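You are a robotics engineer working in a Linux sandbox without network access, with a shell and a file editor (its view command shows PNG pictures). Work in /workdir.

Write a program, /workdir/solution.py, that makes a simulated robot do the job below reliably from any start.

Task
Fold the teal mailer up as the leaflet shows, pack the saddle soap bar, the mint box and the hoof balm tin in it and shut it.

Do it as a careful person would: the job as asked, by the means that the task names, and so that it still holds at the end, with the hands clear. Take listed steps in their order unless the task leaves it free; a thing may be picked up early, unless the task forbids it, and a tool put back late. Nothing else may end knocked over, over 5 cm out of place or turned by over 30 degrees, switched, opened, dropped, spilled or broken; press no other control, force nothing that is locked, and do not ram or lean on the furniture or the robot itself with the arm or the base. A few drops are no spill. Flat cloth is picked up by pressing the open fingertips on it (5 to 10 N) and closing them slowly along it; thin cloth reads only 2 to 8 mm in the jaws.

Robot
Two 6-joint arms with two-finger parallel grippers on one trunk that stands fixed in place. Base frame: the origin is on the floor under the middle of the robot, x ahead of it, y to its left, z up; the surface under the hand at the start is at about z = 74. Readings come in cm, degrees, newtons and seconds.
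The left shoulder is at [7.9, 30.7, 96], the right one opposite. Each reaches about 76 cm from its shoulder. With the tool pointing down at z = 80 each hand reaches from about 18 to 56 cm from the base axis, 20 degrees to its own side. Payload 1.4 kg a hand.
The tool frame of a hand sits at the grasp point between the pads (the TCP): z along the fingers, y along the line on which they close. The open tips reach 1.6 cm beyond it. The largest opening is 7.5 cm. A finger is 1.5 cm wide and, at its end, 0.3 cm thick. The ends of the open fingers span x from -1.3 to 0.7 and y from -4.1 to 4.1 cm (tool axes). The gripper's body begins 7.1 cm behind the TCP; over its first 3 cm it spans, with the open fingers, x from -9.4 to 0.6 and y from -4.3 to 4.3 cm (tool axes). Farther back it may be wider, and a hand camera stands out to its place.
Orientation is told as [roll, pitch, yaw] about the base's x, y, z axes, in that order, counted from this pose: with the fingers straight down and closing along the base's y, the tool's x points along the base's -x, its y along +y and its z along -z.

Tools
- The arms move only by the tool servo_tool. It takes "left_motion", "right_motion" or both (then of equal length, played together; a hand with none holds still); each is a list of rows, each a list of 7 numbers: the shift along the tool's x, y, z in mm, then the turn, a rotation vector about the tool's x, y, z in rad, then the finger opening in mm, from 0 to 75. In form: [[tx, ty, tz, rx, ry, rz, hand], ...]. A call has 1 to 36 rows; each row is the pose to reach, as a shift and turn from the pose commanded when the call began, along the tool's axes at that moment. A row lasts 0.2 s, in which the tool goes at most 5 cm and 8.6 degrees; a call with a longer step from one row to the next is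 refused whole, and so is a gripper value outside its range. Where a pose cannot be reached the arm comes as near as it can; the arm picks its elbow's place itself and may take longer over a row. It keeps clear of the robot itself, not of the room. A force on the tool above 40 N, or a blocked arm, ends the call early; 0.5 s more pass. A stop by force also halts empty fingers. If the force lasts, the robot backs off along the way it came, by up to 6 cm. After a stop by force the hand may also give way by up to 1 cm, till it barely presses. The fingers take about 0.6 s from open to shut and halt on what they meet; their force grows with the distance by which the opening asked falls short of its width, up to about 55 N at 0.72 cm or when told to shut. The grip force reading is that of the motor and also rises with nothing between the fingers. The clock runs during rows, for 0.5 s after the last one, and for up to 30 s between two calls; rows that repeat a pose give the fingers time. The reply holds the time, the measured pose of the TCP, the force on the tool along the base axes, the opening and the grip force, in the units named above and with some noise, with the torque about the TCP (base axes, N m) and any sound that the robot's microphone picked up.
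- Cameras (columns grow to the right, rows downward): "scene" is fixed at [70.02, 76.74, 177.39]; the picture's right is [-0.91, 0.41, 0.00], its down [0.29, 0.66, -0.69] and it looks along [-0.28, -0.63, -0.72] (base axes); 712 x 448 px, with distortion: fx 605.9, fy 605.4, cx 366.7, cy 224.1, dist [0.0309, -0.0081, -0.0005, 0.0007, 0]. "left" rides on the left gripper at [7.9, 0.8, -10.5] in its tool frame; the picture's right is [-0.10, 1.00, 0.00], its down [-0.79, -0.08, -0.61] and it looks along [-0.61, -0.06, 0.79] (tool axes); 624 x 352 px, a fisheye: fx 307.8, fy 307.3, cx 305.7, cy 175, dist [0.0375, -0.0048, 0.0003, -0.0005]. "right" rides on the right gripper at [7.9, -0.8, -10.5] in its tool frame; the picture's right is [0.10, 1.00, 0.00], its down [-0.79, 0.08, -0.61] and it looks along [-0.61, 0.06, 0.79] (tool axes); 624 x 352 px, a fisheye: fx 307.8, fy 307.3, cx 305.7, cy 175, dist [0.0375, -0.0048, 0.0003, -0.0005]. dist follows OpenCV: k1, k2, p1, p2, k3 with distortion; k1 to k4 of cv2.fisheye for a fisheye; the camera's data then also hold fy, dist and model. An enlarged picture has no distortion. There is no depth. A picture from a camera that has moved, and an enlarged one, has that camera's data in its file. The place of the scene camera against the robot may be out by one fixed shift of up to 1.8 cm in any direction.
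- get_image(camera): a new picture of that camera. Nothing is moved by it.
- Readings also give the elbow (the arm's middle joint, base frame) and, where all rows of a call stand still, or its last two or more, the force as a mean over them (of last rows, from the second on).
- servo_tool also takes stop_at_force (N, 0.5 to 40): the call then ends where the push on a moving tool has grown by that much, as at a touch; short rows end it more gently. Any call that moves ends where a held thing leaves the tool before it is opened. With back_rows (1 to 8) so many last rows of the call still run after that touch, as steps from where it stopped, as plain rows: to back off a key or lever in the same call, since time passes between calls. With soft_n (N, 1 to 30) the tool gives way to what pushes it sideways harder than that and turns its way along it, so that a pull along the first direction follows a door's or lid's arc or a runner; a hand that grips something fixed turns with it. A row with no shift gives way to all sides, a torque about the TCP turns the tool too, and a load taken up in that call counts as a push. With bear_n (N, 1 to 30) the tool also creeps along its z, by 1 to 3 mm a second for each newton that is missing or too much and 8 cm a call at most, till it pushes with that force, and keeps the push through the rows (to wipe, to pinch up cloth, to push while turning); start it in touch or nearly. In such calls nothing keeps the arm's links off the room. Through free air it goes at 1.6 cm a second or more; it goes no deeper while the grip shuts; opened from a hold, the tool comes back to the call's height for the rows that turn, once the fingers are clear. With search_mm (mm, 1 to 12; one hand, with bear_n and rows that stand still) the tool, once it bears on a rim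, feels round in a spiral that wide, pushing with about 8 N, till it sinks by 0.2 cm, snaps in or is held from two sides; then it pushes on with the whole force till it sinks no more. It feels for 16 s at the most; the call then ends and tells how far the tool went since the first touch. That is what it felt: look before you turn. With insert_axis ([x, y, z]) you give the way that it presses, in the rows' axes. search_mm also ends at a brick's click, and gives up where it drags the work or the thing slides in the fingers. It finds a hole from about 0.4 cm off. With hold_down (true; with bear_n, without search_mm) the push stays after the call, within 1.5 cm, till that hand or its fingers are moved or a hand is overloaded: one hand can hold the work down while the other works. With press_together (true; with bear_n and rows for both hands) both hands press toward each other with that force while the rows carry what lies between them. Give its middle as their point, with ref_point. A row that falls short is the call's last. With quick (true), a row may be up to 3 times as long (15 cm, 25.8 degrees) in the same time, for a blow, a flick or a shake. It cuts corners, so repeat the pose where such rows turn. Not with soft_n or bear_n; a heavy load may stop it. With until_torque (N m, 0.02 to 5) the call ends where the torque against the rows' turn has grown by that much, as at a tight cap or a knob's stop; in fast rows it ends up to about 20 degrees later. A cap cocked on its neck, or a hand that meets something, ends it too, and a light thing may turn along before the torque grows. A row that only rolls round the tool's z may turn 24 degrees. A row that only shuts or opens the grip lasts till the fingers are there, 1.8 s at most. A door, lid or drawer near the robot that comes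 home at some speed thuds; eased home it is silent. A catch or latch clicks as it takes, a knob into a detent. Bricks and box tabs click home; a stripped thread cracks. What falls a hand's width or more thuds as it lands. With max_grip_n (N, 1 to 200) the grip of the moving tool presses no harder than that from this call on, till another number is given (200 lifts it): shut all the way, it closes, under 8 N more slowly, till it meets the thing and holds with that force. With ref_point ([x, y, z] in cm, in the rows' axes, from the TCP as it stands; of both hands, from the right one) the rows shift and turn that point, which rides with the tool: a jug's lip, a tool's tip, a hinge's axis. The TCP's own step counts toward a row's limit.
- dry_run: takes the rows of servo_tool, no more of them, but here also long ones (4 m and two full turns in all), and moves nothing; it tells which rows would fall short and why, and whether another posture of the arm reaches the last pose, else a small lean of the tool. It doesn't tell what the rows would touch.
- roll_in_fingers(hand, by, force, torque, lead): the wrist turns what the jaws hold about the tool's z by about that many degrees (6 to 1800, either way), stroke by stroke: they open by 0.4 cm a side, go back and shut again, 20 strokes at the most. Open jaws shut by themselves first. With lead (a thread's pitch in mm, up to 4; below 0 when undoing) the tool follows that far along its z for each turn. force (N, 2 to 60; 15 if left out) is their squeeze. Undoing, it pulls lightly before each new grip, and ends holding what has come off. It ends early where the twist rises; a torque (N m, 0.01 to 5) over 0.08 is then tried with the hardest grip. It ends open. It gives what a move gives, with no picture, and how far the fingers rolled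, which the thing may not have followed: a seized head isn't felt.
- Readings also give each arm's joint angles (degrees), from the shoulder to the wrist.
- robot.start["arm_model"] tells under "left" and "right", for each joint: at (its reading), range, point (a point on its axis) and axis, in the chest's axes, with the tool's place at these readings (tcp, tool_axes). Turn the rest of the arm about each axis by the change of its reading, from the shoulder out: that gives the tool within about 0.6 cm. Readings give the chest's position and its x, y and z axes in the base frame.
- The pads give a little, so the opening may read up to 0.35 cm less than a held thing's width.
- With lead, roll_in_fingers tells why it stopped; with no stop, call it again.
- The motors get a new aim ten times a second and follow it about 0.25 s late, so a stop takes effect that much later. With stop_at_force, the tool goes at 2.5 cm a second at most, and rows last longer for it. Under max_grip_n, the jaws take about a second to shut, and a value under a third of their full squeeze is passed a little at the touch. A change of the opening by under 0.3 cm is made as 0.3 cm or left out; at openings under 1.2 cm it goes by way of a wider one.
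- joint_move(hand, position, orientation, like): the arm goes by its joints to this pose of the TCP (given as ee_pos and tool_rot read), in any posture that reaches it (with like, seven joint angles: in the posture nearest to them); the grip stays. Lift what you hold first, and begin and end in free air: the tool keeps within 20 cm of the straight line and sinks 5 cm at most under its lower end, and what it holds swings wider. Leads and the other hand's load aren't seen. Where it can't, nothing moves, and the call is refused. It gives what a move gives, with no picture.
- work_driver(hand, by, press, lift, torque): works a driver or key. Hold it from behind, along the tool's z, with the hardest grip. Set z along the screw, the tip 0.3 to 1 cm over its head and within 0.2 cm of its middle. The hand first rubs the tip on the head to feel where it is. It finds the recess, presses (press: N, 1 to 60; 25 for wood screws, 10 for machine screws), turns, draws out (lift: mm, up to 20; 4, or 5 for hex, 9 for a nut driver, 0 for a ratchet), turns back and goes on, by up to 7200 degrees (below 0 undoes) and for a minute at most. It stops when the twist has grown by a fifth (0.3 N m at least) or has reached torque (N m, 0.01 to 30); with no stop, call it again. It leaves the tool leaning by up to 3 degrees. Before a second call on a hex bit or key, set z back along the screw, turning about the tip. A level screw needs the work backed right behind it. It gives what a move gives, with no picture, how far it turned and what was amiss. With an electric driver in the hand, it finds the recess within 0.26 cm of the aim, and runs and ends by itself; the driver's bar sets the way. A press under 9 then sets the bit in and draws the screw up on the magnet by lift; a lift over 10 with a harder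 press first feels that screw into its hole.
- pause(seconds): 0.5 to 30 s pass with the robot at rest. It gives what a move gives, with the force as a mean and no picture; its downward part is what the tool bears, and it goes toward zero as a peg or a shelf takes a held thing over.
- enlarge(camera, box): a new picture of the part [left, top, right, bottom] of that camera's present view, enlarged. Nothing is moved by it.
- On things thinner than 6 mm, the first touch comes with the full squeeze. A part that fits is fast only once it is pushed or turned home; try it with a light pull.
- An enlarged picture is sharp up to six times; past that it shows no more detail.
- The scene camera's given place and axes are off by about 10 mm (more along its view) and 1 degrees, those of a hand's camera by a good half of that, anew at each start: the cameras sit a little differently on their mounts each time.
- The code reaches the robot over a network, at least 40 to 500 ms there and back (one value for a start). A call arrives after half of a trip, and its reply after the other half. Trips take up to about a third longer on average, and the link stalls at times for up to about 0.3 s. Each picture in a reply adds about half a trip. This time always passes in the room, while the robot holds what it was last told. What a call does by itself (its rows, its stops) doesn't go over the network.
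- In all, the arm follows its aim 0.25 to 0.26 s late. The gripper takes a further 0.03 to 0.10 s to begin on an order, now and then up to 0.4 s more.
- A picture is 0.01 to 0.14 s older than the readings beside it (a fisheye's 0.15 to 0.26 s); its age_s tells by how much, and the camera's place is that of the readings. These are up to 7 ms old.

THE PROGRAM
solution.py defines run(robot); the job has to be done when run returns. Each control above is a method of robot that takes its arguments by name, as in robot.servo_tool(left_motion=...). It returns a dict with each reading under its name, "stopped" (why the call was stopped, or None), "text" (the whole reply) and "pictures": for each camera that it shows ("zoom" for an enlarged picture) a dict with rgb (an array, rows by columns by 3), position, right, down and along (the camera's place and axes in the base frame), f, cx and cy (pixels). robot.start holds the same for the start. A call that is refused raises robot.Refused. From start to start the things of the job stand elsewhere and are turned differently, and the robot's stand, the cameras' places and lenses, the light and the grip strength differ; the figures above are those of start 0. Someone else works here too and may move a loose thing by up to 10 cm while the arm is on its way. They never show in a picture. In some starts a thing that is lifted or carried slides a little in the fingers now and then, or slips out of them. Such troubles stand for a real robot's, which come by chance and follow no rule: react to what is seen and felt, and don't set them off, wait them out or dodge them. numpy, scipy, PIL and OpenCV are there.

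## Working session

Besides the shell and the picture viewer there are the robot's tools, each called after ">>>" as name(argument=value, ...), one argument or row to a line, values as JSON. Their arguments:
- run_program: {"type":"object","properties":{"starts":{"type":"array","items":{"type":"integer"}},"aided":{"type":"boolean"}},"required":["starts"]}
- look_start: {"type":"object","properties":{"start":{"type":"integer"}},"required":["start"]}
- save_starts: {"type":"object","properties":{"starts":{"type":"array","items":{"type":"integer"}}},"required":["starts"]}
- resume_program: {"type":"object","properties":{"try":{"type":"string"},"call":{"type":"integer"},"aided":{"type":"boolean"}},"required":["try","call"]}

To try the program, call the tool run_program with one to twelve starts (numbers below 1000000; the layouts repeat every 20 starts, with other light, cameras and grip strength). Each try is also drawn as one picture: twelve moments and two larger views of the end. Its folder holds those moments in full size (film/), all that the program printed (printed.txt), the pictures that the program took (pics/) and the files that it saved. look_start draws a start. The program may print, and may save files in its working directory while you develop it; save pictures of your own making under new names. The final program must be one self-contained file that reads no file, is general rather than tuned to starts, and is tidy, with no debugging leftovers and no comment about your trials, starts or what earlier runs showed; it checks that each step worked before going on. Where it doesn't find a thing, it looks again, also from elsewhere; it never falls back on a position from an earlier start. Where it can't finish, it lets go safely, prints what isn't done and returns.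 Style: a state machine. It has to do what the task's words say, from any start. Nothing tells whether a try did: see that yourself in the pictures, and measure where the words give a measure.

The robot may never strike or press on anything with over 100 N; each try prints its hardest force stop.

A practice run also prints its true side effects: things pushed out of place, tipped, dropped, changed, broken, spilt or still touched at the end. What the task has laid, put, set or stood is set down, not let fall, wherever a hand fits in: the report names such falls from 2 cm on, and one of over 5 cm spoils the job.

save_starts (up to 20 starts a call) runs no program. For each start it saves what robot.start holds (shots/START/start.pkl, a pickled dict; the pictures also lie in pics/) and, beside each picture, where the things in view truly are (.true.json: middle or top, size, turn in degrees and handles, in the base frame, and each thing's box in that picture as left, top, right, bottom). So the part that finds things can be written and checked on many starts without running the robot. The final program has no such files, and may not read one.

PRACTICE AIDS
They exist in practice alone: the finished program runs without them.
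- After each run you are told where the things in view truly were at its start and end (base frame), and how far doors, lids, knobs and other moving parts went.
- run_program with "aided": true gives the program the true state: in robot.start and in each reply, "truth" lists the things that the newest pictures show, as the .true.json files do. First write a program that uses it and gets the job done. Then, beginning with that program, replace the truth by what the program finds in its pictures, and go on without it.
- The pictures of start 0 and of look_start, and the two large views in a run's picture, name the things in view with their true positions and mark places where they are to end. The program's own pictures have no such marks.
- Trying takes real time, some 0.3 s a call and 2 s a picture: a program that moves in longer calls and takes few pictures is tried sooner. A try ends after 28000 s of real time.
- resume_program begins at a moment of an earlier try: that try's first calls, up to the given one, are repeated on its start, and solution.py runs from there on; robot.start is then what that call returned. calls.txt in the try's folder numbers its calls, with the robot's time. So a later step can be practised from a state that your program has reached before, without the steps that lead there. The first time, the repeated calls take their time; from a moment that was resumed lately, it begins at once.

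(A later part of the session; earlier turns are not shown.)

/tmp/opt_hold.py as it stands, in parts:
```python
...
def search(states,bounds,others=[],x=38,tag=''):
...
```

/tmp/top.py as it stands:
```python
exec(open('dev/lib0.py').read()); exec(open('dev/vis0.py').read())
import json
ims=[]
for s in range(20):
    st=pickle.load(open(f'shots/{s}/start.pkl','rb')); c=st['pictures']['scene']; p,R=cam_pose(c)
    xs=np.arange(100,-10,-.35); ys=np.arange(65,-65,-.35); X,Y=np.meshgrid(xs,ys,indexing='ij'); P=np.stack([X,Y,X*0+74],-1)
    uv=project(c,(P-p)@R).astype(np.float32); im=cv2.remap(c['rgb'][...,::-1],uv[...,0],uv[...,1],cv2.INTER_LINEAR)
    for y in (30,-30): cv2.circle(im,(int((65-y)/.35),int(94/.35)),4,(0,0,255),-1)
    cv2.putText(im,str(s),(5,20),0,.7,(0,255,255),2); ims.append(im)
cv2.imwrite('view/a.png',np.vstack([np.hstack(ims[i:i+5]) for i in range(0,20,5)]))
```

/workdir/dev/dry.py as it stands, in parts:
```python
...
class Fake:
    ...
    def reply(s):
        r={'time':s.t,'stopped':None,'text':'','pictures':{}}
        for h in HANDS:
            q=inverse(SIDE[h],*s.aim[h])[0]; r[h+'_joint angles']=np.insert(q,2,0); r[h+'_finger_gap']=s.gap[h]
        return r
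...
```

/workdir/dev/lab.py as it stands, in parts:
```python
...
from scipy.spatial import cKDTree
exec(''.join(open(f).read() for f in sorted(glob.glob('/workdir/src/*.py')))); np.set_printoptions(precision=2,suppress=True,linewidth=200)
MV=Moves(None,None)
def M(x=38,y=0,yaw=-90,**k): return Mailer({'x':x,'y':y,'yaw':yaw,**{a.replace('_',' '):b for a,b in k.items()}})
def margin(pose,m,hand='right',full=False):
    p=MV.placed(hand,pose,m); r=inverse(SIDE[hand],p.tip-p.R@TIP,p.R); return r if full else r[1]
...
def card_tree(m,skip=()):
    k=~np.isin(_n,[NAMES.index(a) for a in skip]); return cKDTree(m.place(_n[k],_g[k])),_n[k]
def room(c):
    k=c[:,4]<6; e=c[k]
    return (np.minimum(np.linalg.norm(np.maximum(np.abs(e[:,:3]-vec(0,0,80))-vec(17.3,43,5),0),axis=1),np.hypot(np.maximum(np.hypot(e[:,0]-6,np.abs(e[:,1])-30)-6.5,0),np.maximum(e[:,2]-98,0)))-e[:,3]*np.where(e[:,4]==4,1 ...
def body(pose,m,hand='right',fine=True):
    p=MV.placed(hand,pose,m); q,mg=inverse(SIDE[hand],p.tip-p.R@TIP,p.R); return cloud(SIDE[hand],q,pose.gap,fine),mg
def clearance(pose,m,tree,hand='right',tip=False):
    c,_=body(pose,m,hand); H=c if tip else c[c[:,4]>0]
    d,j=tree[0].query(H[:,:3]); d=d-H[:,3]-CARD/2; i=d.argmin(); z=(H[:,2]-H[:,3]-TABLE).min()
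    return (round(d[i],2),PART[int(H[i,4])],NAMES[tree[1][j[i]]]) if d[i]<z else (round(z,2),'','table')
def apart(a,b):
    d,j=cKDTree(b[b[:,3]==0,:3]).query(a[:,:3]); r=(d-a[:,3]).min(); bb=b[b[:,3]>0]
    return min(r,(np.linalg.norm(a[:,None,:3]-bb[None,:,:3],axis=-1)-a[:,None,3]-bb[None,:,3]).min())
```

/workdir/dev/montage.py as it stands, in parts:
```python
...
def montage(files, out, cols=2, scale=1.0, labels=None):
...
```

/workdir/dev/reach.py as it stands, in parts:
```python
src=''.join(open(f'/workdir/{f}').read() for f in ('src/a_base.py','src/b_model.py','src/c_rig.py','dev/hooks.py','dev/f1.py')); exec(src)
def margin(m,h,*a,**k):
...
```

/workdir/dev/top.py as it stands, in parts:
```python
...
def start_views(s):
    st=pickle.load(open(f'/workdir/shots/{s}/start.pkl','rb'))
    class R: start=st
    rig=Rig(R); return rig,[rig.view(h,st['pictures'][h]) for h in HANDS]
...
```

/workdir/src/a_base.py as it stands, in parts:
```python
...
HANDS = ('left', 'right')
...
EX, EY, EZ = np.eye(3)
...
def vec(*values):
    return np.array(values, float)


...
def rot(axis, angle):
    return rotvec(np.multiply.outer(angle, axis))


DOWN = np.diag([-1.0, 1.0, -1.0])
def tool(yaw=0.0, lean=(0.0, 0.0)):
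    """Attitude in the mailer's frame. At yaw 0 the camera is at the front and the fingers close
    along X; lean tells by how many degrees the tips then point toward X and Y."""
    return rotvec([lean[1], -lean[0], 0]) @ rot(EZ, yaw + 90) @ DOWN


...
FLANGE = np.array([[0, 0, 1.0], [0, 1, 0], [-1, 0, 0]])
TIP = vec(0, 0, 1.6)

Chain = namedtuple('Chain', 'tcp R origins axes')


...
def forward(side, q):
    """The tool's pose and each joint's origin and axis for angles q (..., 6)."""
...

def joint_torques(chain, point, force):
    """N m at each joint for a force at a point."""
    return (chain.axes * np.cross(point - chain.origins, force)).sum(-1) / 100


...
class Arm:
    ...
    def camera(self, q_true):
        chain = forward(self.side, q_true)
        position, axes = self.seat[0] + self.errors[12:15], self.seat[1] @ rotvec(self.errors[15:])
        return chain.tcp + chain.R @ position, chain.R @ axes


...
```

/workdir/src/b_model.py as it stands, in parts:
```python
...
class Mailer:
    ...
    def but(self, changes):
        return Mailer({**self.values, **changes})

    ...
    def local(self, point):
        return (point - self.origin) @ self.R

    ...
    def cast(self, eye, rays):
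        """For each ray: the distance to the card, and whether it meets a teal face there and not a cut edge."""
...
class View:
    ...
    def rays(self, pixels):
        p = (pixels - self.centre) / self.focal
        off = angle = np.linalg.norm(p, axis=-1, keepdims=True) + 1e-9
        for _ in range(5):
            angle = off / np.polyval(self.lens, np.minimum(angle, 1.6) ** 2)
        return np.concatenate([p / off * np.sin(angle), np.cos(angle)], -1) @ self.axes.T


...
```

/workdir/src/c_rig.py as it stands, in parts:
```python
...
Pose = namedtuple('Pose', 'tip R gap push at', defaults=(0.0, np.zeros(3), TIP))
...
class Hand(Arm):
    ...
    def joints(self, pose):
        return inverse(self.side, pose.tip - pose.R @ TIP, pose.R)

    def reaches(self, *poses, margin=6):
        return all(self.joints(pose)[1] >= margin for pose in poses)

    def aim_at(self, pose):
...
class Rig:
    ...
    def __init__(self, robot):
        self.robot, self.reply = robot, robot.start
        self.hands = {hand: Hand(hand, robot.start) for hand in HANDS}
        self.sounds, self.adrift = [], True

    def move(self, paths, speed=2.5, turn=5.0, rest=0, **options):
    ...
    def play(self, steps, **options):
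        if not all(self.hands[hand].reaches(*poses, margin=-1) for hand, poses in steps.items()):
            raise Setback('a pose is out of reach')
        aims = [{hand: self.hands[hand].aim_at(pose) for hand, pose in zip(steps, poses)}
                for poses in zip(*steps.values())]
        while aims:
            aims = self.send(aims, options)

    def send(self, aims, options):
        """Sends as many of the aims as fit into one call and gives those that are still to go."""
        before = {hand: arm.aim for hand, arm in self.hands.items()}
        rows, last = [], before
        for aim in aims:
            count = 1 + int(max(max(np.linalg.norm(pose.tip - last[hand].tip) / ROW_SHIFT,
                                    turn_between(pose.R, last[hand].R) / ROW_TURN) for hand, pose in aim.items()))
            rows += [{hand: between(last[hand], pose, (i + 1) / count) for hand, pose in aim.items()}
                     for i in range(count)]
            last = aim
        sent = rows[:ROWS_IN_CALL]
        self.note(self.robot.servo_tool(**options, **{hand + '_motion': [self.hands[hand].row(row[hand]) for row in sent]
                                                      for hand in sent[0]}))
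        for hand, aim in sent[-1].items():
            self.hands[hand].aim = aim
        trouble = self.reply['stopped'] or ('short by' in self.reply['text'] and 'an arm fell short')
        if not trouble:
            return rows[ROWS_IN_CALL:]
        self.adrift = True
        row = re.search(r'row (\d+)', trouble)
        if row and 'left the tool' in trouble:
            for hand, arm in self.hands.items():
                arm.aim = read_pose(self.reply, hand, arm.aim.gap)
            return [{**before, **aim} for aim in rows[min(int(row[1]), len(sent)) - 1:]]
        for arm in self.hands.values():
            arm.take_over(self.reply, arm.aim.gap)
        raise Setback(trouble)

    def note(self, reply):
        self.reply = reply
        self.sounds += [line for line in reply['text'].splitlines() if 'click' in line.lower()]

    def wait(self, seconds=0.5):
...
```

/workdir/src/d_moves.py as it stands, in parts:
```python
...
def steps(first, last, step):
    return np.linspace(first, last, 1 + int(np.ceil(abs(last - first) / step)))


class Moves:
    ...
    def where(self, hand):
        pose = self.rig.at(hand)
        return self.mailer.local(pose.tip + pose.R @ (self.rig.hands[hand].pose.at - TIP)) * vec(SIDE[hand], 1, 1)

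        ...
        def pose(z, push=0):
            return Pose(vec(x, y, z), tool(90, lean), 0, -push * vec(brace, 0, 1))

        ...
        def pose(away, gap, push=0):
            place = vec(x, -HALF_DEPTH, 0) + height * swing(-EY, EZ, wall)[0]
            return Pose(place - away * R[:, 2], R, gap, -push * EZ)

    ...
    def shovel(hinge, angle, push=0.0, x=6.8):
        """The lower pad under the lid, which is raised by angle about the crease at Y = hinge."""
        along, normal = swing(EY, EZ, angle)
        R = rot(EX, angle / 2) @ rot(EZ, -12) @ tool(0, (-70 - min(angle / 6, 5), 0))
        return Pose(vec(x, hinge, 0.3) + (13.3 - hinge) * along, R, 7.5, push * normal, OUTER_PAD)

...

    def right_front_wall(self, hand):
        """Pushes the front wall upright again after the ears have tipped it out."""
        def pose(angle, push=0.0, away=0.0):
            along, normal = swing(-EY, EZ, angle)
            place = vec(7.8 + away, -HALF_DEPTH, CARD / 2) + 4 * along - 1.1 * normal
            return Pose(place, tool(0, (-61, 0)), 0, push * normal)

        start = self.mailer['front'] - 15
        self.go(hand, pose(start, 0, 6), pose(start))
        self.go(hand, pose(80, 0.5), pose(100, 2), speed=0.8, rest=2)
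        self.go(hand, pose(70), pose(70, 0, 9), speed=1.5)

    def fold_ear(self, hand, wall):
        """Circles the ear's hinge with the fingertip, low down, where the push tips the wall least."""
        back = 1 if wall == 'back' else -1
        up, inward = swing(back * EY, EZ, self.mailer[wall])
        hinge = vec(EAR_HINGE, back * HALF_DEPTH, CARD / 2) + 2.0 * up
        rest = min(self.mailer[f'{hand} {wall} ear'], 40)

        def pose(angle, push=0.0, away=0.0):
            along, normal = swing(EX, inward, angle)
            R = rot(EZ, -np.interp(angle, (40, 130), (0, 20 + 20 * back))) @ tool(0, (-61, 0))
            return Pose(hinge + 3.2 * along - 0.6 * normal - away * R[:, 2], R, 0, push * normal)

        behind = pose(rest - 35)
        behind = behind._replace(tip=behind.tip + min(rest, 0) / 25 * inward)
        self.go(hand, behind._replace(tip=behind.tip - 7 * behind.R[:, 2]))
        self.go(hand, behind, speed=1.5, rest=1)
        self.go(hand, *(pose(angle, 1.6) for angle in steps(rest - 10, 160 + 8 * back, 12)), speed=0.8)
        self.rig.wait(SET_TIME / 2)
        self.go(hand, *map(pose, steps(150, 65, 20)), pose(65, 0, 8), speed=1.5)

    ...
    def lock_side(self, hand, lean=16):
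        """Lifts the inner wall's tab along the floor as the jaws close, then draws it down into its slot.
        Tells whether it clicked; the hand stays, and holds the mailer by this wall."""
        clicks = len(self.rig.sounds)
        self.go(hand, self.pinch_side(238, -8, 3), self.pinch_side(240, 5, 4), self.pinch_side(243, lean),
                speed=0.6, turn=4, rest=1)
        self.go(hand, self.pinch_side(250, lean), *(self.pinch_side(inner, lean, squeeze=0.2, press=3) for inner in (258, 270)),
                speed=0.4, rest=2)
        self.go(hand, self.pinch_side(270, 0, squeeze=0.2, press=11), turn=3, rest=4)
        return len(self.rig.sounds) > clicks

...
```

```bash
cd /workdir && cat > /tmp/t4.py <<'EOF'
exec(open('/workdir/dev/top.py').read().split("if __name__")[0])
rig,V=start_views(7); v=V[1]; arm=rig.hands['right']; arm.errors[:]=0
box={f'{h} {k}':90 for h in HANDS for k in ('front ear','back ear','outer','top','inner')}
ims=[]
uv=np.stack(np.meshgrid(np.arange(0,624,2.),np.arange(0,352,2.)),-1).reshape(-1,2)
for tip,yaw,lean in (((17,-7,17),55,(-22,14)),((19,-7,18),55,(-12,8)),((16,-9,19),40,(-8,12)),((20,-2,20),70,(-20,5))):
  for m in (M(38,0,-90,front=87,back=87,lid=-38),M(38,0,-90,front=90,back=90,lid=-8,tuck=80,left_wing=90,right_wing=90).but(box)):
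    p=Pose(vec(*tip),tool(yaw,lean),7.5); q,mg=margin(p,m,full=True); v.eye,v.axes=arm.camera(q)
    d,t=m.cast(v.eye,v.rays(uv)); im=np.where(np.isfinite(d)[:,None],np.where(t[:,None],np.c_[d*0+150,np.clip(300-6*np.nan_to_num(d,posinf=0),0,255),d*0],255),[80,150,200]).reshape(176,312,3).astype(np.uint8)
    im=cv2.resize(im,(624,352)); im[v.hidden>0]//=3; ims.append(im)
    c=body(p,m)[0]; print(tip,round(mg),round(room(c),1),clearance(p,m,card_tree(m)),round(apart(c,body(p,m,'left')[0]),1),m.local(v.eye))
montage(ims,'/workdir/view/a.png',4,.7)
EOF
python3 /tmp/t4.py 2>&1 | grep -v -i warn
```

```text
  d,t=m.cast(v.eye,v.rays(uv)); im=np.where(np.isfinite(d)[:,None],np.where(t[:,None],np.c_[d*0+150,np.clip(300-6*np.nan_to_num(d,posinf=0),0,255),d*0],255),[80,150,200]).reshape(176,312,3).astype(np.uint8)
(17, -7, 17) 47 10.0 (np.float64(14.17), 'finger', 'right front ear') 20.5 [ 27.76 -13.37  24.4 ]
(17, -7, 17) 47 10.0 (np.float64(12.3), 'finger', 'right wing') 20.5 [ 27.76 -13.37  24.4 ]
(19, -7, 18) 34 11.4 (np.float64(15.32), 'finger', 'right front ear') 20.5 [ 28.25 -12.48  27.77]
(19, -7, 18) 34 11.4 (np.float64(12.99), 'finger', 'tuck') 20.5 [ 28.25 -12.48  27.77]
(16, -9, 19) 34 8.9 (np.float64(15.68), 'finger', 'front') 14.4 [ 23.23 -16.92  28.81]
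(16, -9, 19) 34 8.9 (np.float64(13.08), 'finger', 'tuck') 14.4 [ 23.23 -16.92  28.81]
(20, -2, 20) 27 17.2 (np.float64(14.58), 'finger', 'right wing') 25.8 [31.38 -4.92 28.55]
(20, -2, 20) 27 17.2 (np.float64(13.58), 'finger', 'tuck') 25.8 [31.38 -4.92 28.55]
```

View /workdir/view/a.png

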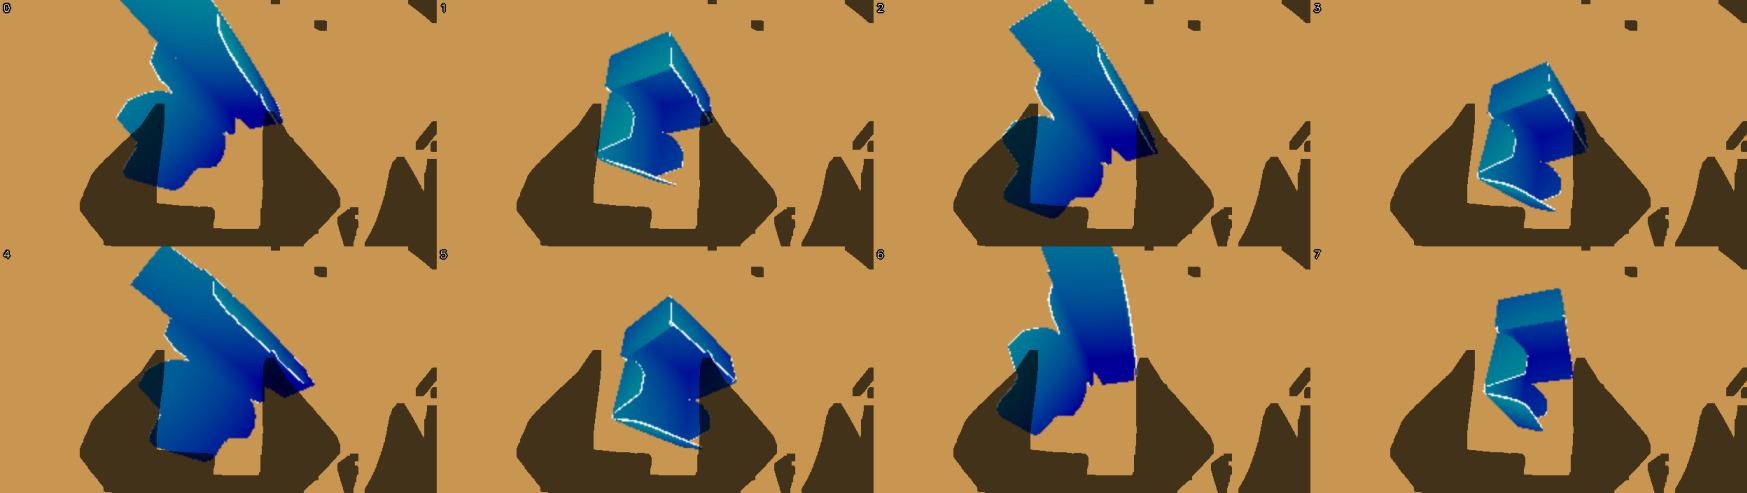

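```bash
cd /workdir && for r in 057 059 060 062 064 066 076 078; do echo "== $r"; grep '^#[0-9]' runs/${r}_start7/log.txt | sed -E 's/ (lt|rt|li|ri)[=~][0-9]+//g; s/tilt//; s/ \?.*//; s/[lr]\[[^]]*\] e\[[^]]*\] g[^ ]*//' | awk '{k=$0; sub(/^#[0-9]+ t[0-9]+ /,"",k); if (k !~ /^ *M\(/) print}' | cut -c1-130; done
```

```text
== 057
#59 t109 wing M(38.3,-1.0,-90) 0 rw=15
#68 t134 down M(37.8,-0.3,-90) 15 front=16 lo=3 rw=16 ro=3
#72 t142 held M(38.1,-0.4,-90) 0 front=19 back=5 lid=-1 lbe=1 lo=1 rw=18 ro~3
== 059
#82 t173 back M(38.0,-0.5,-91) 0 front=19 back=87 lid=-38 lbe=-34 rbe=-34 rw=12 ro~3
#87 t184 held M(38.0,-0.5,-90) 0 front=19 back=87 lid=-38 lbe=-34 rbe~-34 rw~12 ro~3
#95 t216 front M(38.1,-0.5,-90) 0 front=87 back=86 lid=-38 lfe=-14 lbe=-34 rfe=-14 rbe~-34 rw~12 ro~3
#101 t233 clasped M(38.3,-0.5,-91) 0 front=89 back=86 lid~-38 lfe=-14 lbe~-34 rfe=-14 rbe=-34 rw~12
#113 t269 left ears M(38.3,-0.5,-91) 0 front=90 back=78 lid~-38 lfe=94 lbe~-34 rfe=-14 rbe=-33 rw~12
#120 t289 clasped M(38.8,-0.6,-91) 0 front=89 back=78 lid~-38 lfe=89 lbe=95 rfe=-14 rbe~-33 rw~12
#131 t323 right ears M(38.8,-0.5,-91) 1 front=90 back=79 lid~-38 lfe=89 lbe=95 rfe=99 rbe=-45 rw~12
#135 t330 upright M(39.4,-0.1,-87) 1 front=91 back=73 lid~-38 lfe=89 lbe=95 lo=1 rfe~99 rbe=-35 rw=12
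== 060
#132 t324 right ears M(38.8,-0.6,-91) 0 front=89 back=65 lid~-38 lfe=89 lbe=95 rfe=98 rbe=90 rw~12
#136 t332 upright M(38.8,-0.6,-91) 0 front=90 back=88 lid~-38 lfe=89 lbe=95 rfe~98 rbe=90 rw=12
== 062
== 064
== 066
#201 t455 pressed M(38.9,-0.9,-94) 0 front=90 back=89 lid=-41 lfe~90 lbe=89 lo=90 rfe~90 rbe~89 rw=12 ro~90
#213 t486 held M(39.1,-1.1,-94) 0 front~90 back~89 lid=-11 tuck=-1 lfe~90 lbe~89 lo=90 rfe~90 rbe=90 rw=4 ro=90
#221 t512 tuck M(38.4,-0.8,-93) 1 front=90 back=91 lid=-12 tuck=31 lfe~90 lbe~90 lo~90 rfe~90 rbe=90 rw=4 ro=90
#228 t530 wing M(39.3,-1.5,-94) 0 front~90 back=91 lid=-10 tuck=31 lfe~90 lbe~90 lw=78 lo=90 rfe~90 rbe=90 rw=4 ro=90
#232 t541 tuck held M(39.4,-1.5,-94) 0 front=90 back=91 lid=-10 tuck=30 lfe~90 lbe~90 lw=78 lo~90 rfe~90 rbe=90 rw=4 ro=90
#234 t545 swap M(39.5,-1.5,-94) 0 front~90 back=91 lid=-10 tuck=30 lfe~90 lbe=90 lw=78 lo~90 rfe~90 rbe=90 rw=10 ro=90
#242 t566 wing M(40.0,-1.3,-93) 1 front~90 back=91 lid=-11 tuck=32 lfe~90 lbe=90 lw=78 lo~90 rfe~90 rbe=90 rw=84 ro=90
#244 t569 free M(40.0,-1.3,-93) 0 front~90 back~91 lid=-15 tuck=31 lfe~90 lbe=90 lw=78 lo=90 rfe~90 rbe=90 rw=84 ro=90
== 076
#230 t524 tuck[ 6.7  6.4 11.4] M(38.7,-1.5,-94) 9 front=90 back=90 tuck=81 lfe~90 lbe~89 lo~90 rfe=90 rbe=90 rw=4 ro=90
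#242 t550 wing M(39.6,-1.7,-95) 4 front~90 back=90 lid=-5 tuck=80 lfe~90 lbe~89 lw=93 lo~90 rfe=90 rbe=90 rw=3 ro=90
#249 t568 swap M(39.7,-1.5,-94) 0 front=90 back=90 lid=-8 tuck~80 lfe~90 lbe=90 lw=93 lo=90 rfe=90 rbe~90 rw=9 ro~90
#265 t594 wing[17.3  0.6 14.9] M(39.7,-1.5,-94) 0 front=90 back=89 lid=-8 tuck~80 lfe~90 lbe=89 lw=93 lo=90 rfe=90 rbe~89 rw=89 ro
#267 t599 free M(39.7,-1.5,-94) 0 front=90 back~89 lid=-8 tuck=80 lfe~90 lbe=89 lw=93 lo=90 rfe~90 rbe~89 rw=89 ro=90
== 078
#278 t620 pinched M(39.7,-1.6,-93) 0 front=90 back=91 lid=26 tuck=138 lfe~90 lbe~89 lw=93 lo~90 rfe~90 rbe=90 rw=89 ro=90
#297 t648 free M(39.1,-2.1,-93) 0 front=89 back=91 lid=91 tuck=88 lfe=90 lbe~89 lw=93 lo~90 rfe=90 rbe~90 rw=89 ro~90
```

```bash
cd /workdir && cp -r src /workdir/src_078 && python3 - <<'EOF'
import re
def sub(path,a,b):
    s=open(path).read(); assert s.count(a)==1,(path,a,s.count(a)); open(path,'w').write(s.replace(a,b))
A,B,C,D=('/workdir/src/'+n for n in ('a_base.py','b_model.py','c_rig.py','d_moves.py'))
sub(A,'''def joint_torques(''','''def trunk_clearance(side, q, gap):
    """How far the hand, its camera and its wrist keep from the platform and the arms' columns."""
    chain = forward(side, q)
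    hull = np.vstack([HULL, [(0, y * (gap / 2 + 0.3), 1.6, 0.3) for y in (-1, 1)]])
    balls = np.vstack([chain.tcp + hull[:, :3] @ chain.R.T, chain.origins[4] - 5.8 * side * chain.axes[4]])
    platform = np.linalg.norm(np.maximum(np.abs(balls - vec(0, 0, 80)) - vec(17.3, 43, 5), 0), axis=1)
    beside = np.hypot(balls[:, 0] - 6, np.abs(balls[:, 1]) - 30) - 6.5
    column = np.hypot(np.maximum(beside, 0), np.maximum(balls[:, 2] - 98, 0))
    return (np.minimum(platform, column) - np.r_[hull[:, 3], 3.7]).min()


def joint_torques(''')
sub(A,'''TIP = vec(0, 0, 1.6)
''','''TIP = vec(0, 0, 1.6)
HULL = np.array([(x, y, z, 0.3) for x in (-9.4, 0.6) for y in (-4.3, 4.3) for z in (-7.1, -10.1)]
                + [(7.9, 0, -10.5, 2.9), (-4.4, 0, -13, 3.1), (-4.4, 0, -16.6, 3.5)])      # balls: x, y, z, radius
''')
sub(C,'''    def reaches(self, *poses, margin=6):
        return all(self.joints(pose)[1] >= margin for pose in poses)
''','''    def ease(self, *poses):
        """How easily all these poses are taken up; below 0, one is out of reach or too near the trunk."""
        solutions = [(*self.joints(pose), pose.gap) for pose in poses]
        return min(min(margin - 4, 5 * (trunk_clearance(self.side, q, gap) - 0.7)) for q, margin, gap in solutions)

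    def sweep(self, pose):
        """A path to the pose that turns each joint evenly, and so stays within its range."""
        chains = forward(self.side, np.linspace(self.q, self.joints(pose)[0], 9)[1:-1])
        gaps = np.linspace(self.pose.gap, pose.gap, 9)[1:-1]
        return [Pose(tcp + R @ TIP, R, gap) for tcp, R, gap in zip(chains.tcp, chains.R, gaps)] + [pose]
''')
sub(C,'''        if not all(self.hands[hand].reaches(*poses, margin=-1) for hand, poses in steps.items()):''','''        if any(self.hands[hand].joints(pose)[1] < -1 for hand, poses in steps.items() for pose in poses):''')
sub(C,'''        self.sounds, self.adrift = [], True
''','''        self.clicks, self.laden, self.adrift = 0, None, False
''')
sub(C,'''        self.adrift = True
        row = re.search(r'row (\\d+)', trouble)
        if row and 'left the tool' in trouble:''','''        self.adrift = not self.reply['stopped']
        row = re.search(r'row (\\d+)', trouble)
        if row and 'left the tool' in trouble and not self.laden:''')
sub(C,'''        self.sounds += [line for line in reply['text'].splitlines() if 'click' in line.lower()]
''','''        self.clicks += 'click' in reply['text'].lower()

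    def regain(self):
        """After a row fell short the commanded pose is unknown; a move by joints sets it anew."""
        for hand, arm in self.hands.items():
            orientation = Rotation.from_matrix(arm.aim.R @ DOWN).as_euler('xyz', degrees=True)
            self.note(self.robot.joint_move(hand=hand, position=arm.aim.tip.tolist(), orientation=orientation.tolist(),
                                            like=self.reply[hand + '_joint angles']))
        self.adrift = False
''')
sub(D,"clicks = len(self.rig.sounds)","clicks = self.rig.clicks")
sub(D,"return len(self.rig.sounds) > clicks","return self.rig.clicks > clicks")
sub(D,"R = rot(EX, angle / 2) @ rot(EZ, -12)","R = rot(EX, angle / 3) @ rot(EZ, -12)")
s=open(D).read(); i=s.index('    def right_front_wall'); j=s.index('    def fold_ear'); s=s[:i]+s[j:]; open(D,'w').write(s)
EOF
grep -n "click\|heard" runs/062_start7/log.txt runs/065_start7/log.txt | head; grep -rn "heard" runs/062_start7/calls.txt | head -3; tail -5 runs/062_start7/calls.txt | cut -c1-300
```

```text
runs/062_start7/log.txt:8:   ! 164 None ['heard: click']
runs/062_start7/log.txt:15:['heard: click']
runs/065_start7/log.txt:2:   ! 199 None ['heard: click']
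169 387.7 s enlarge
170 389.6 s servo_tool
171 389.9 s enlarge
172 391.9 s servo_tool
173 392.3 s enlarge
```

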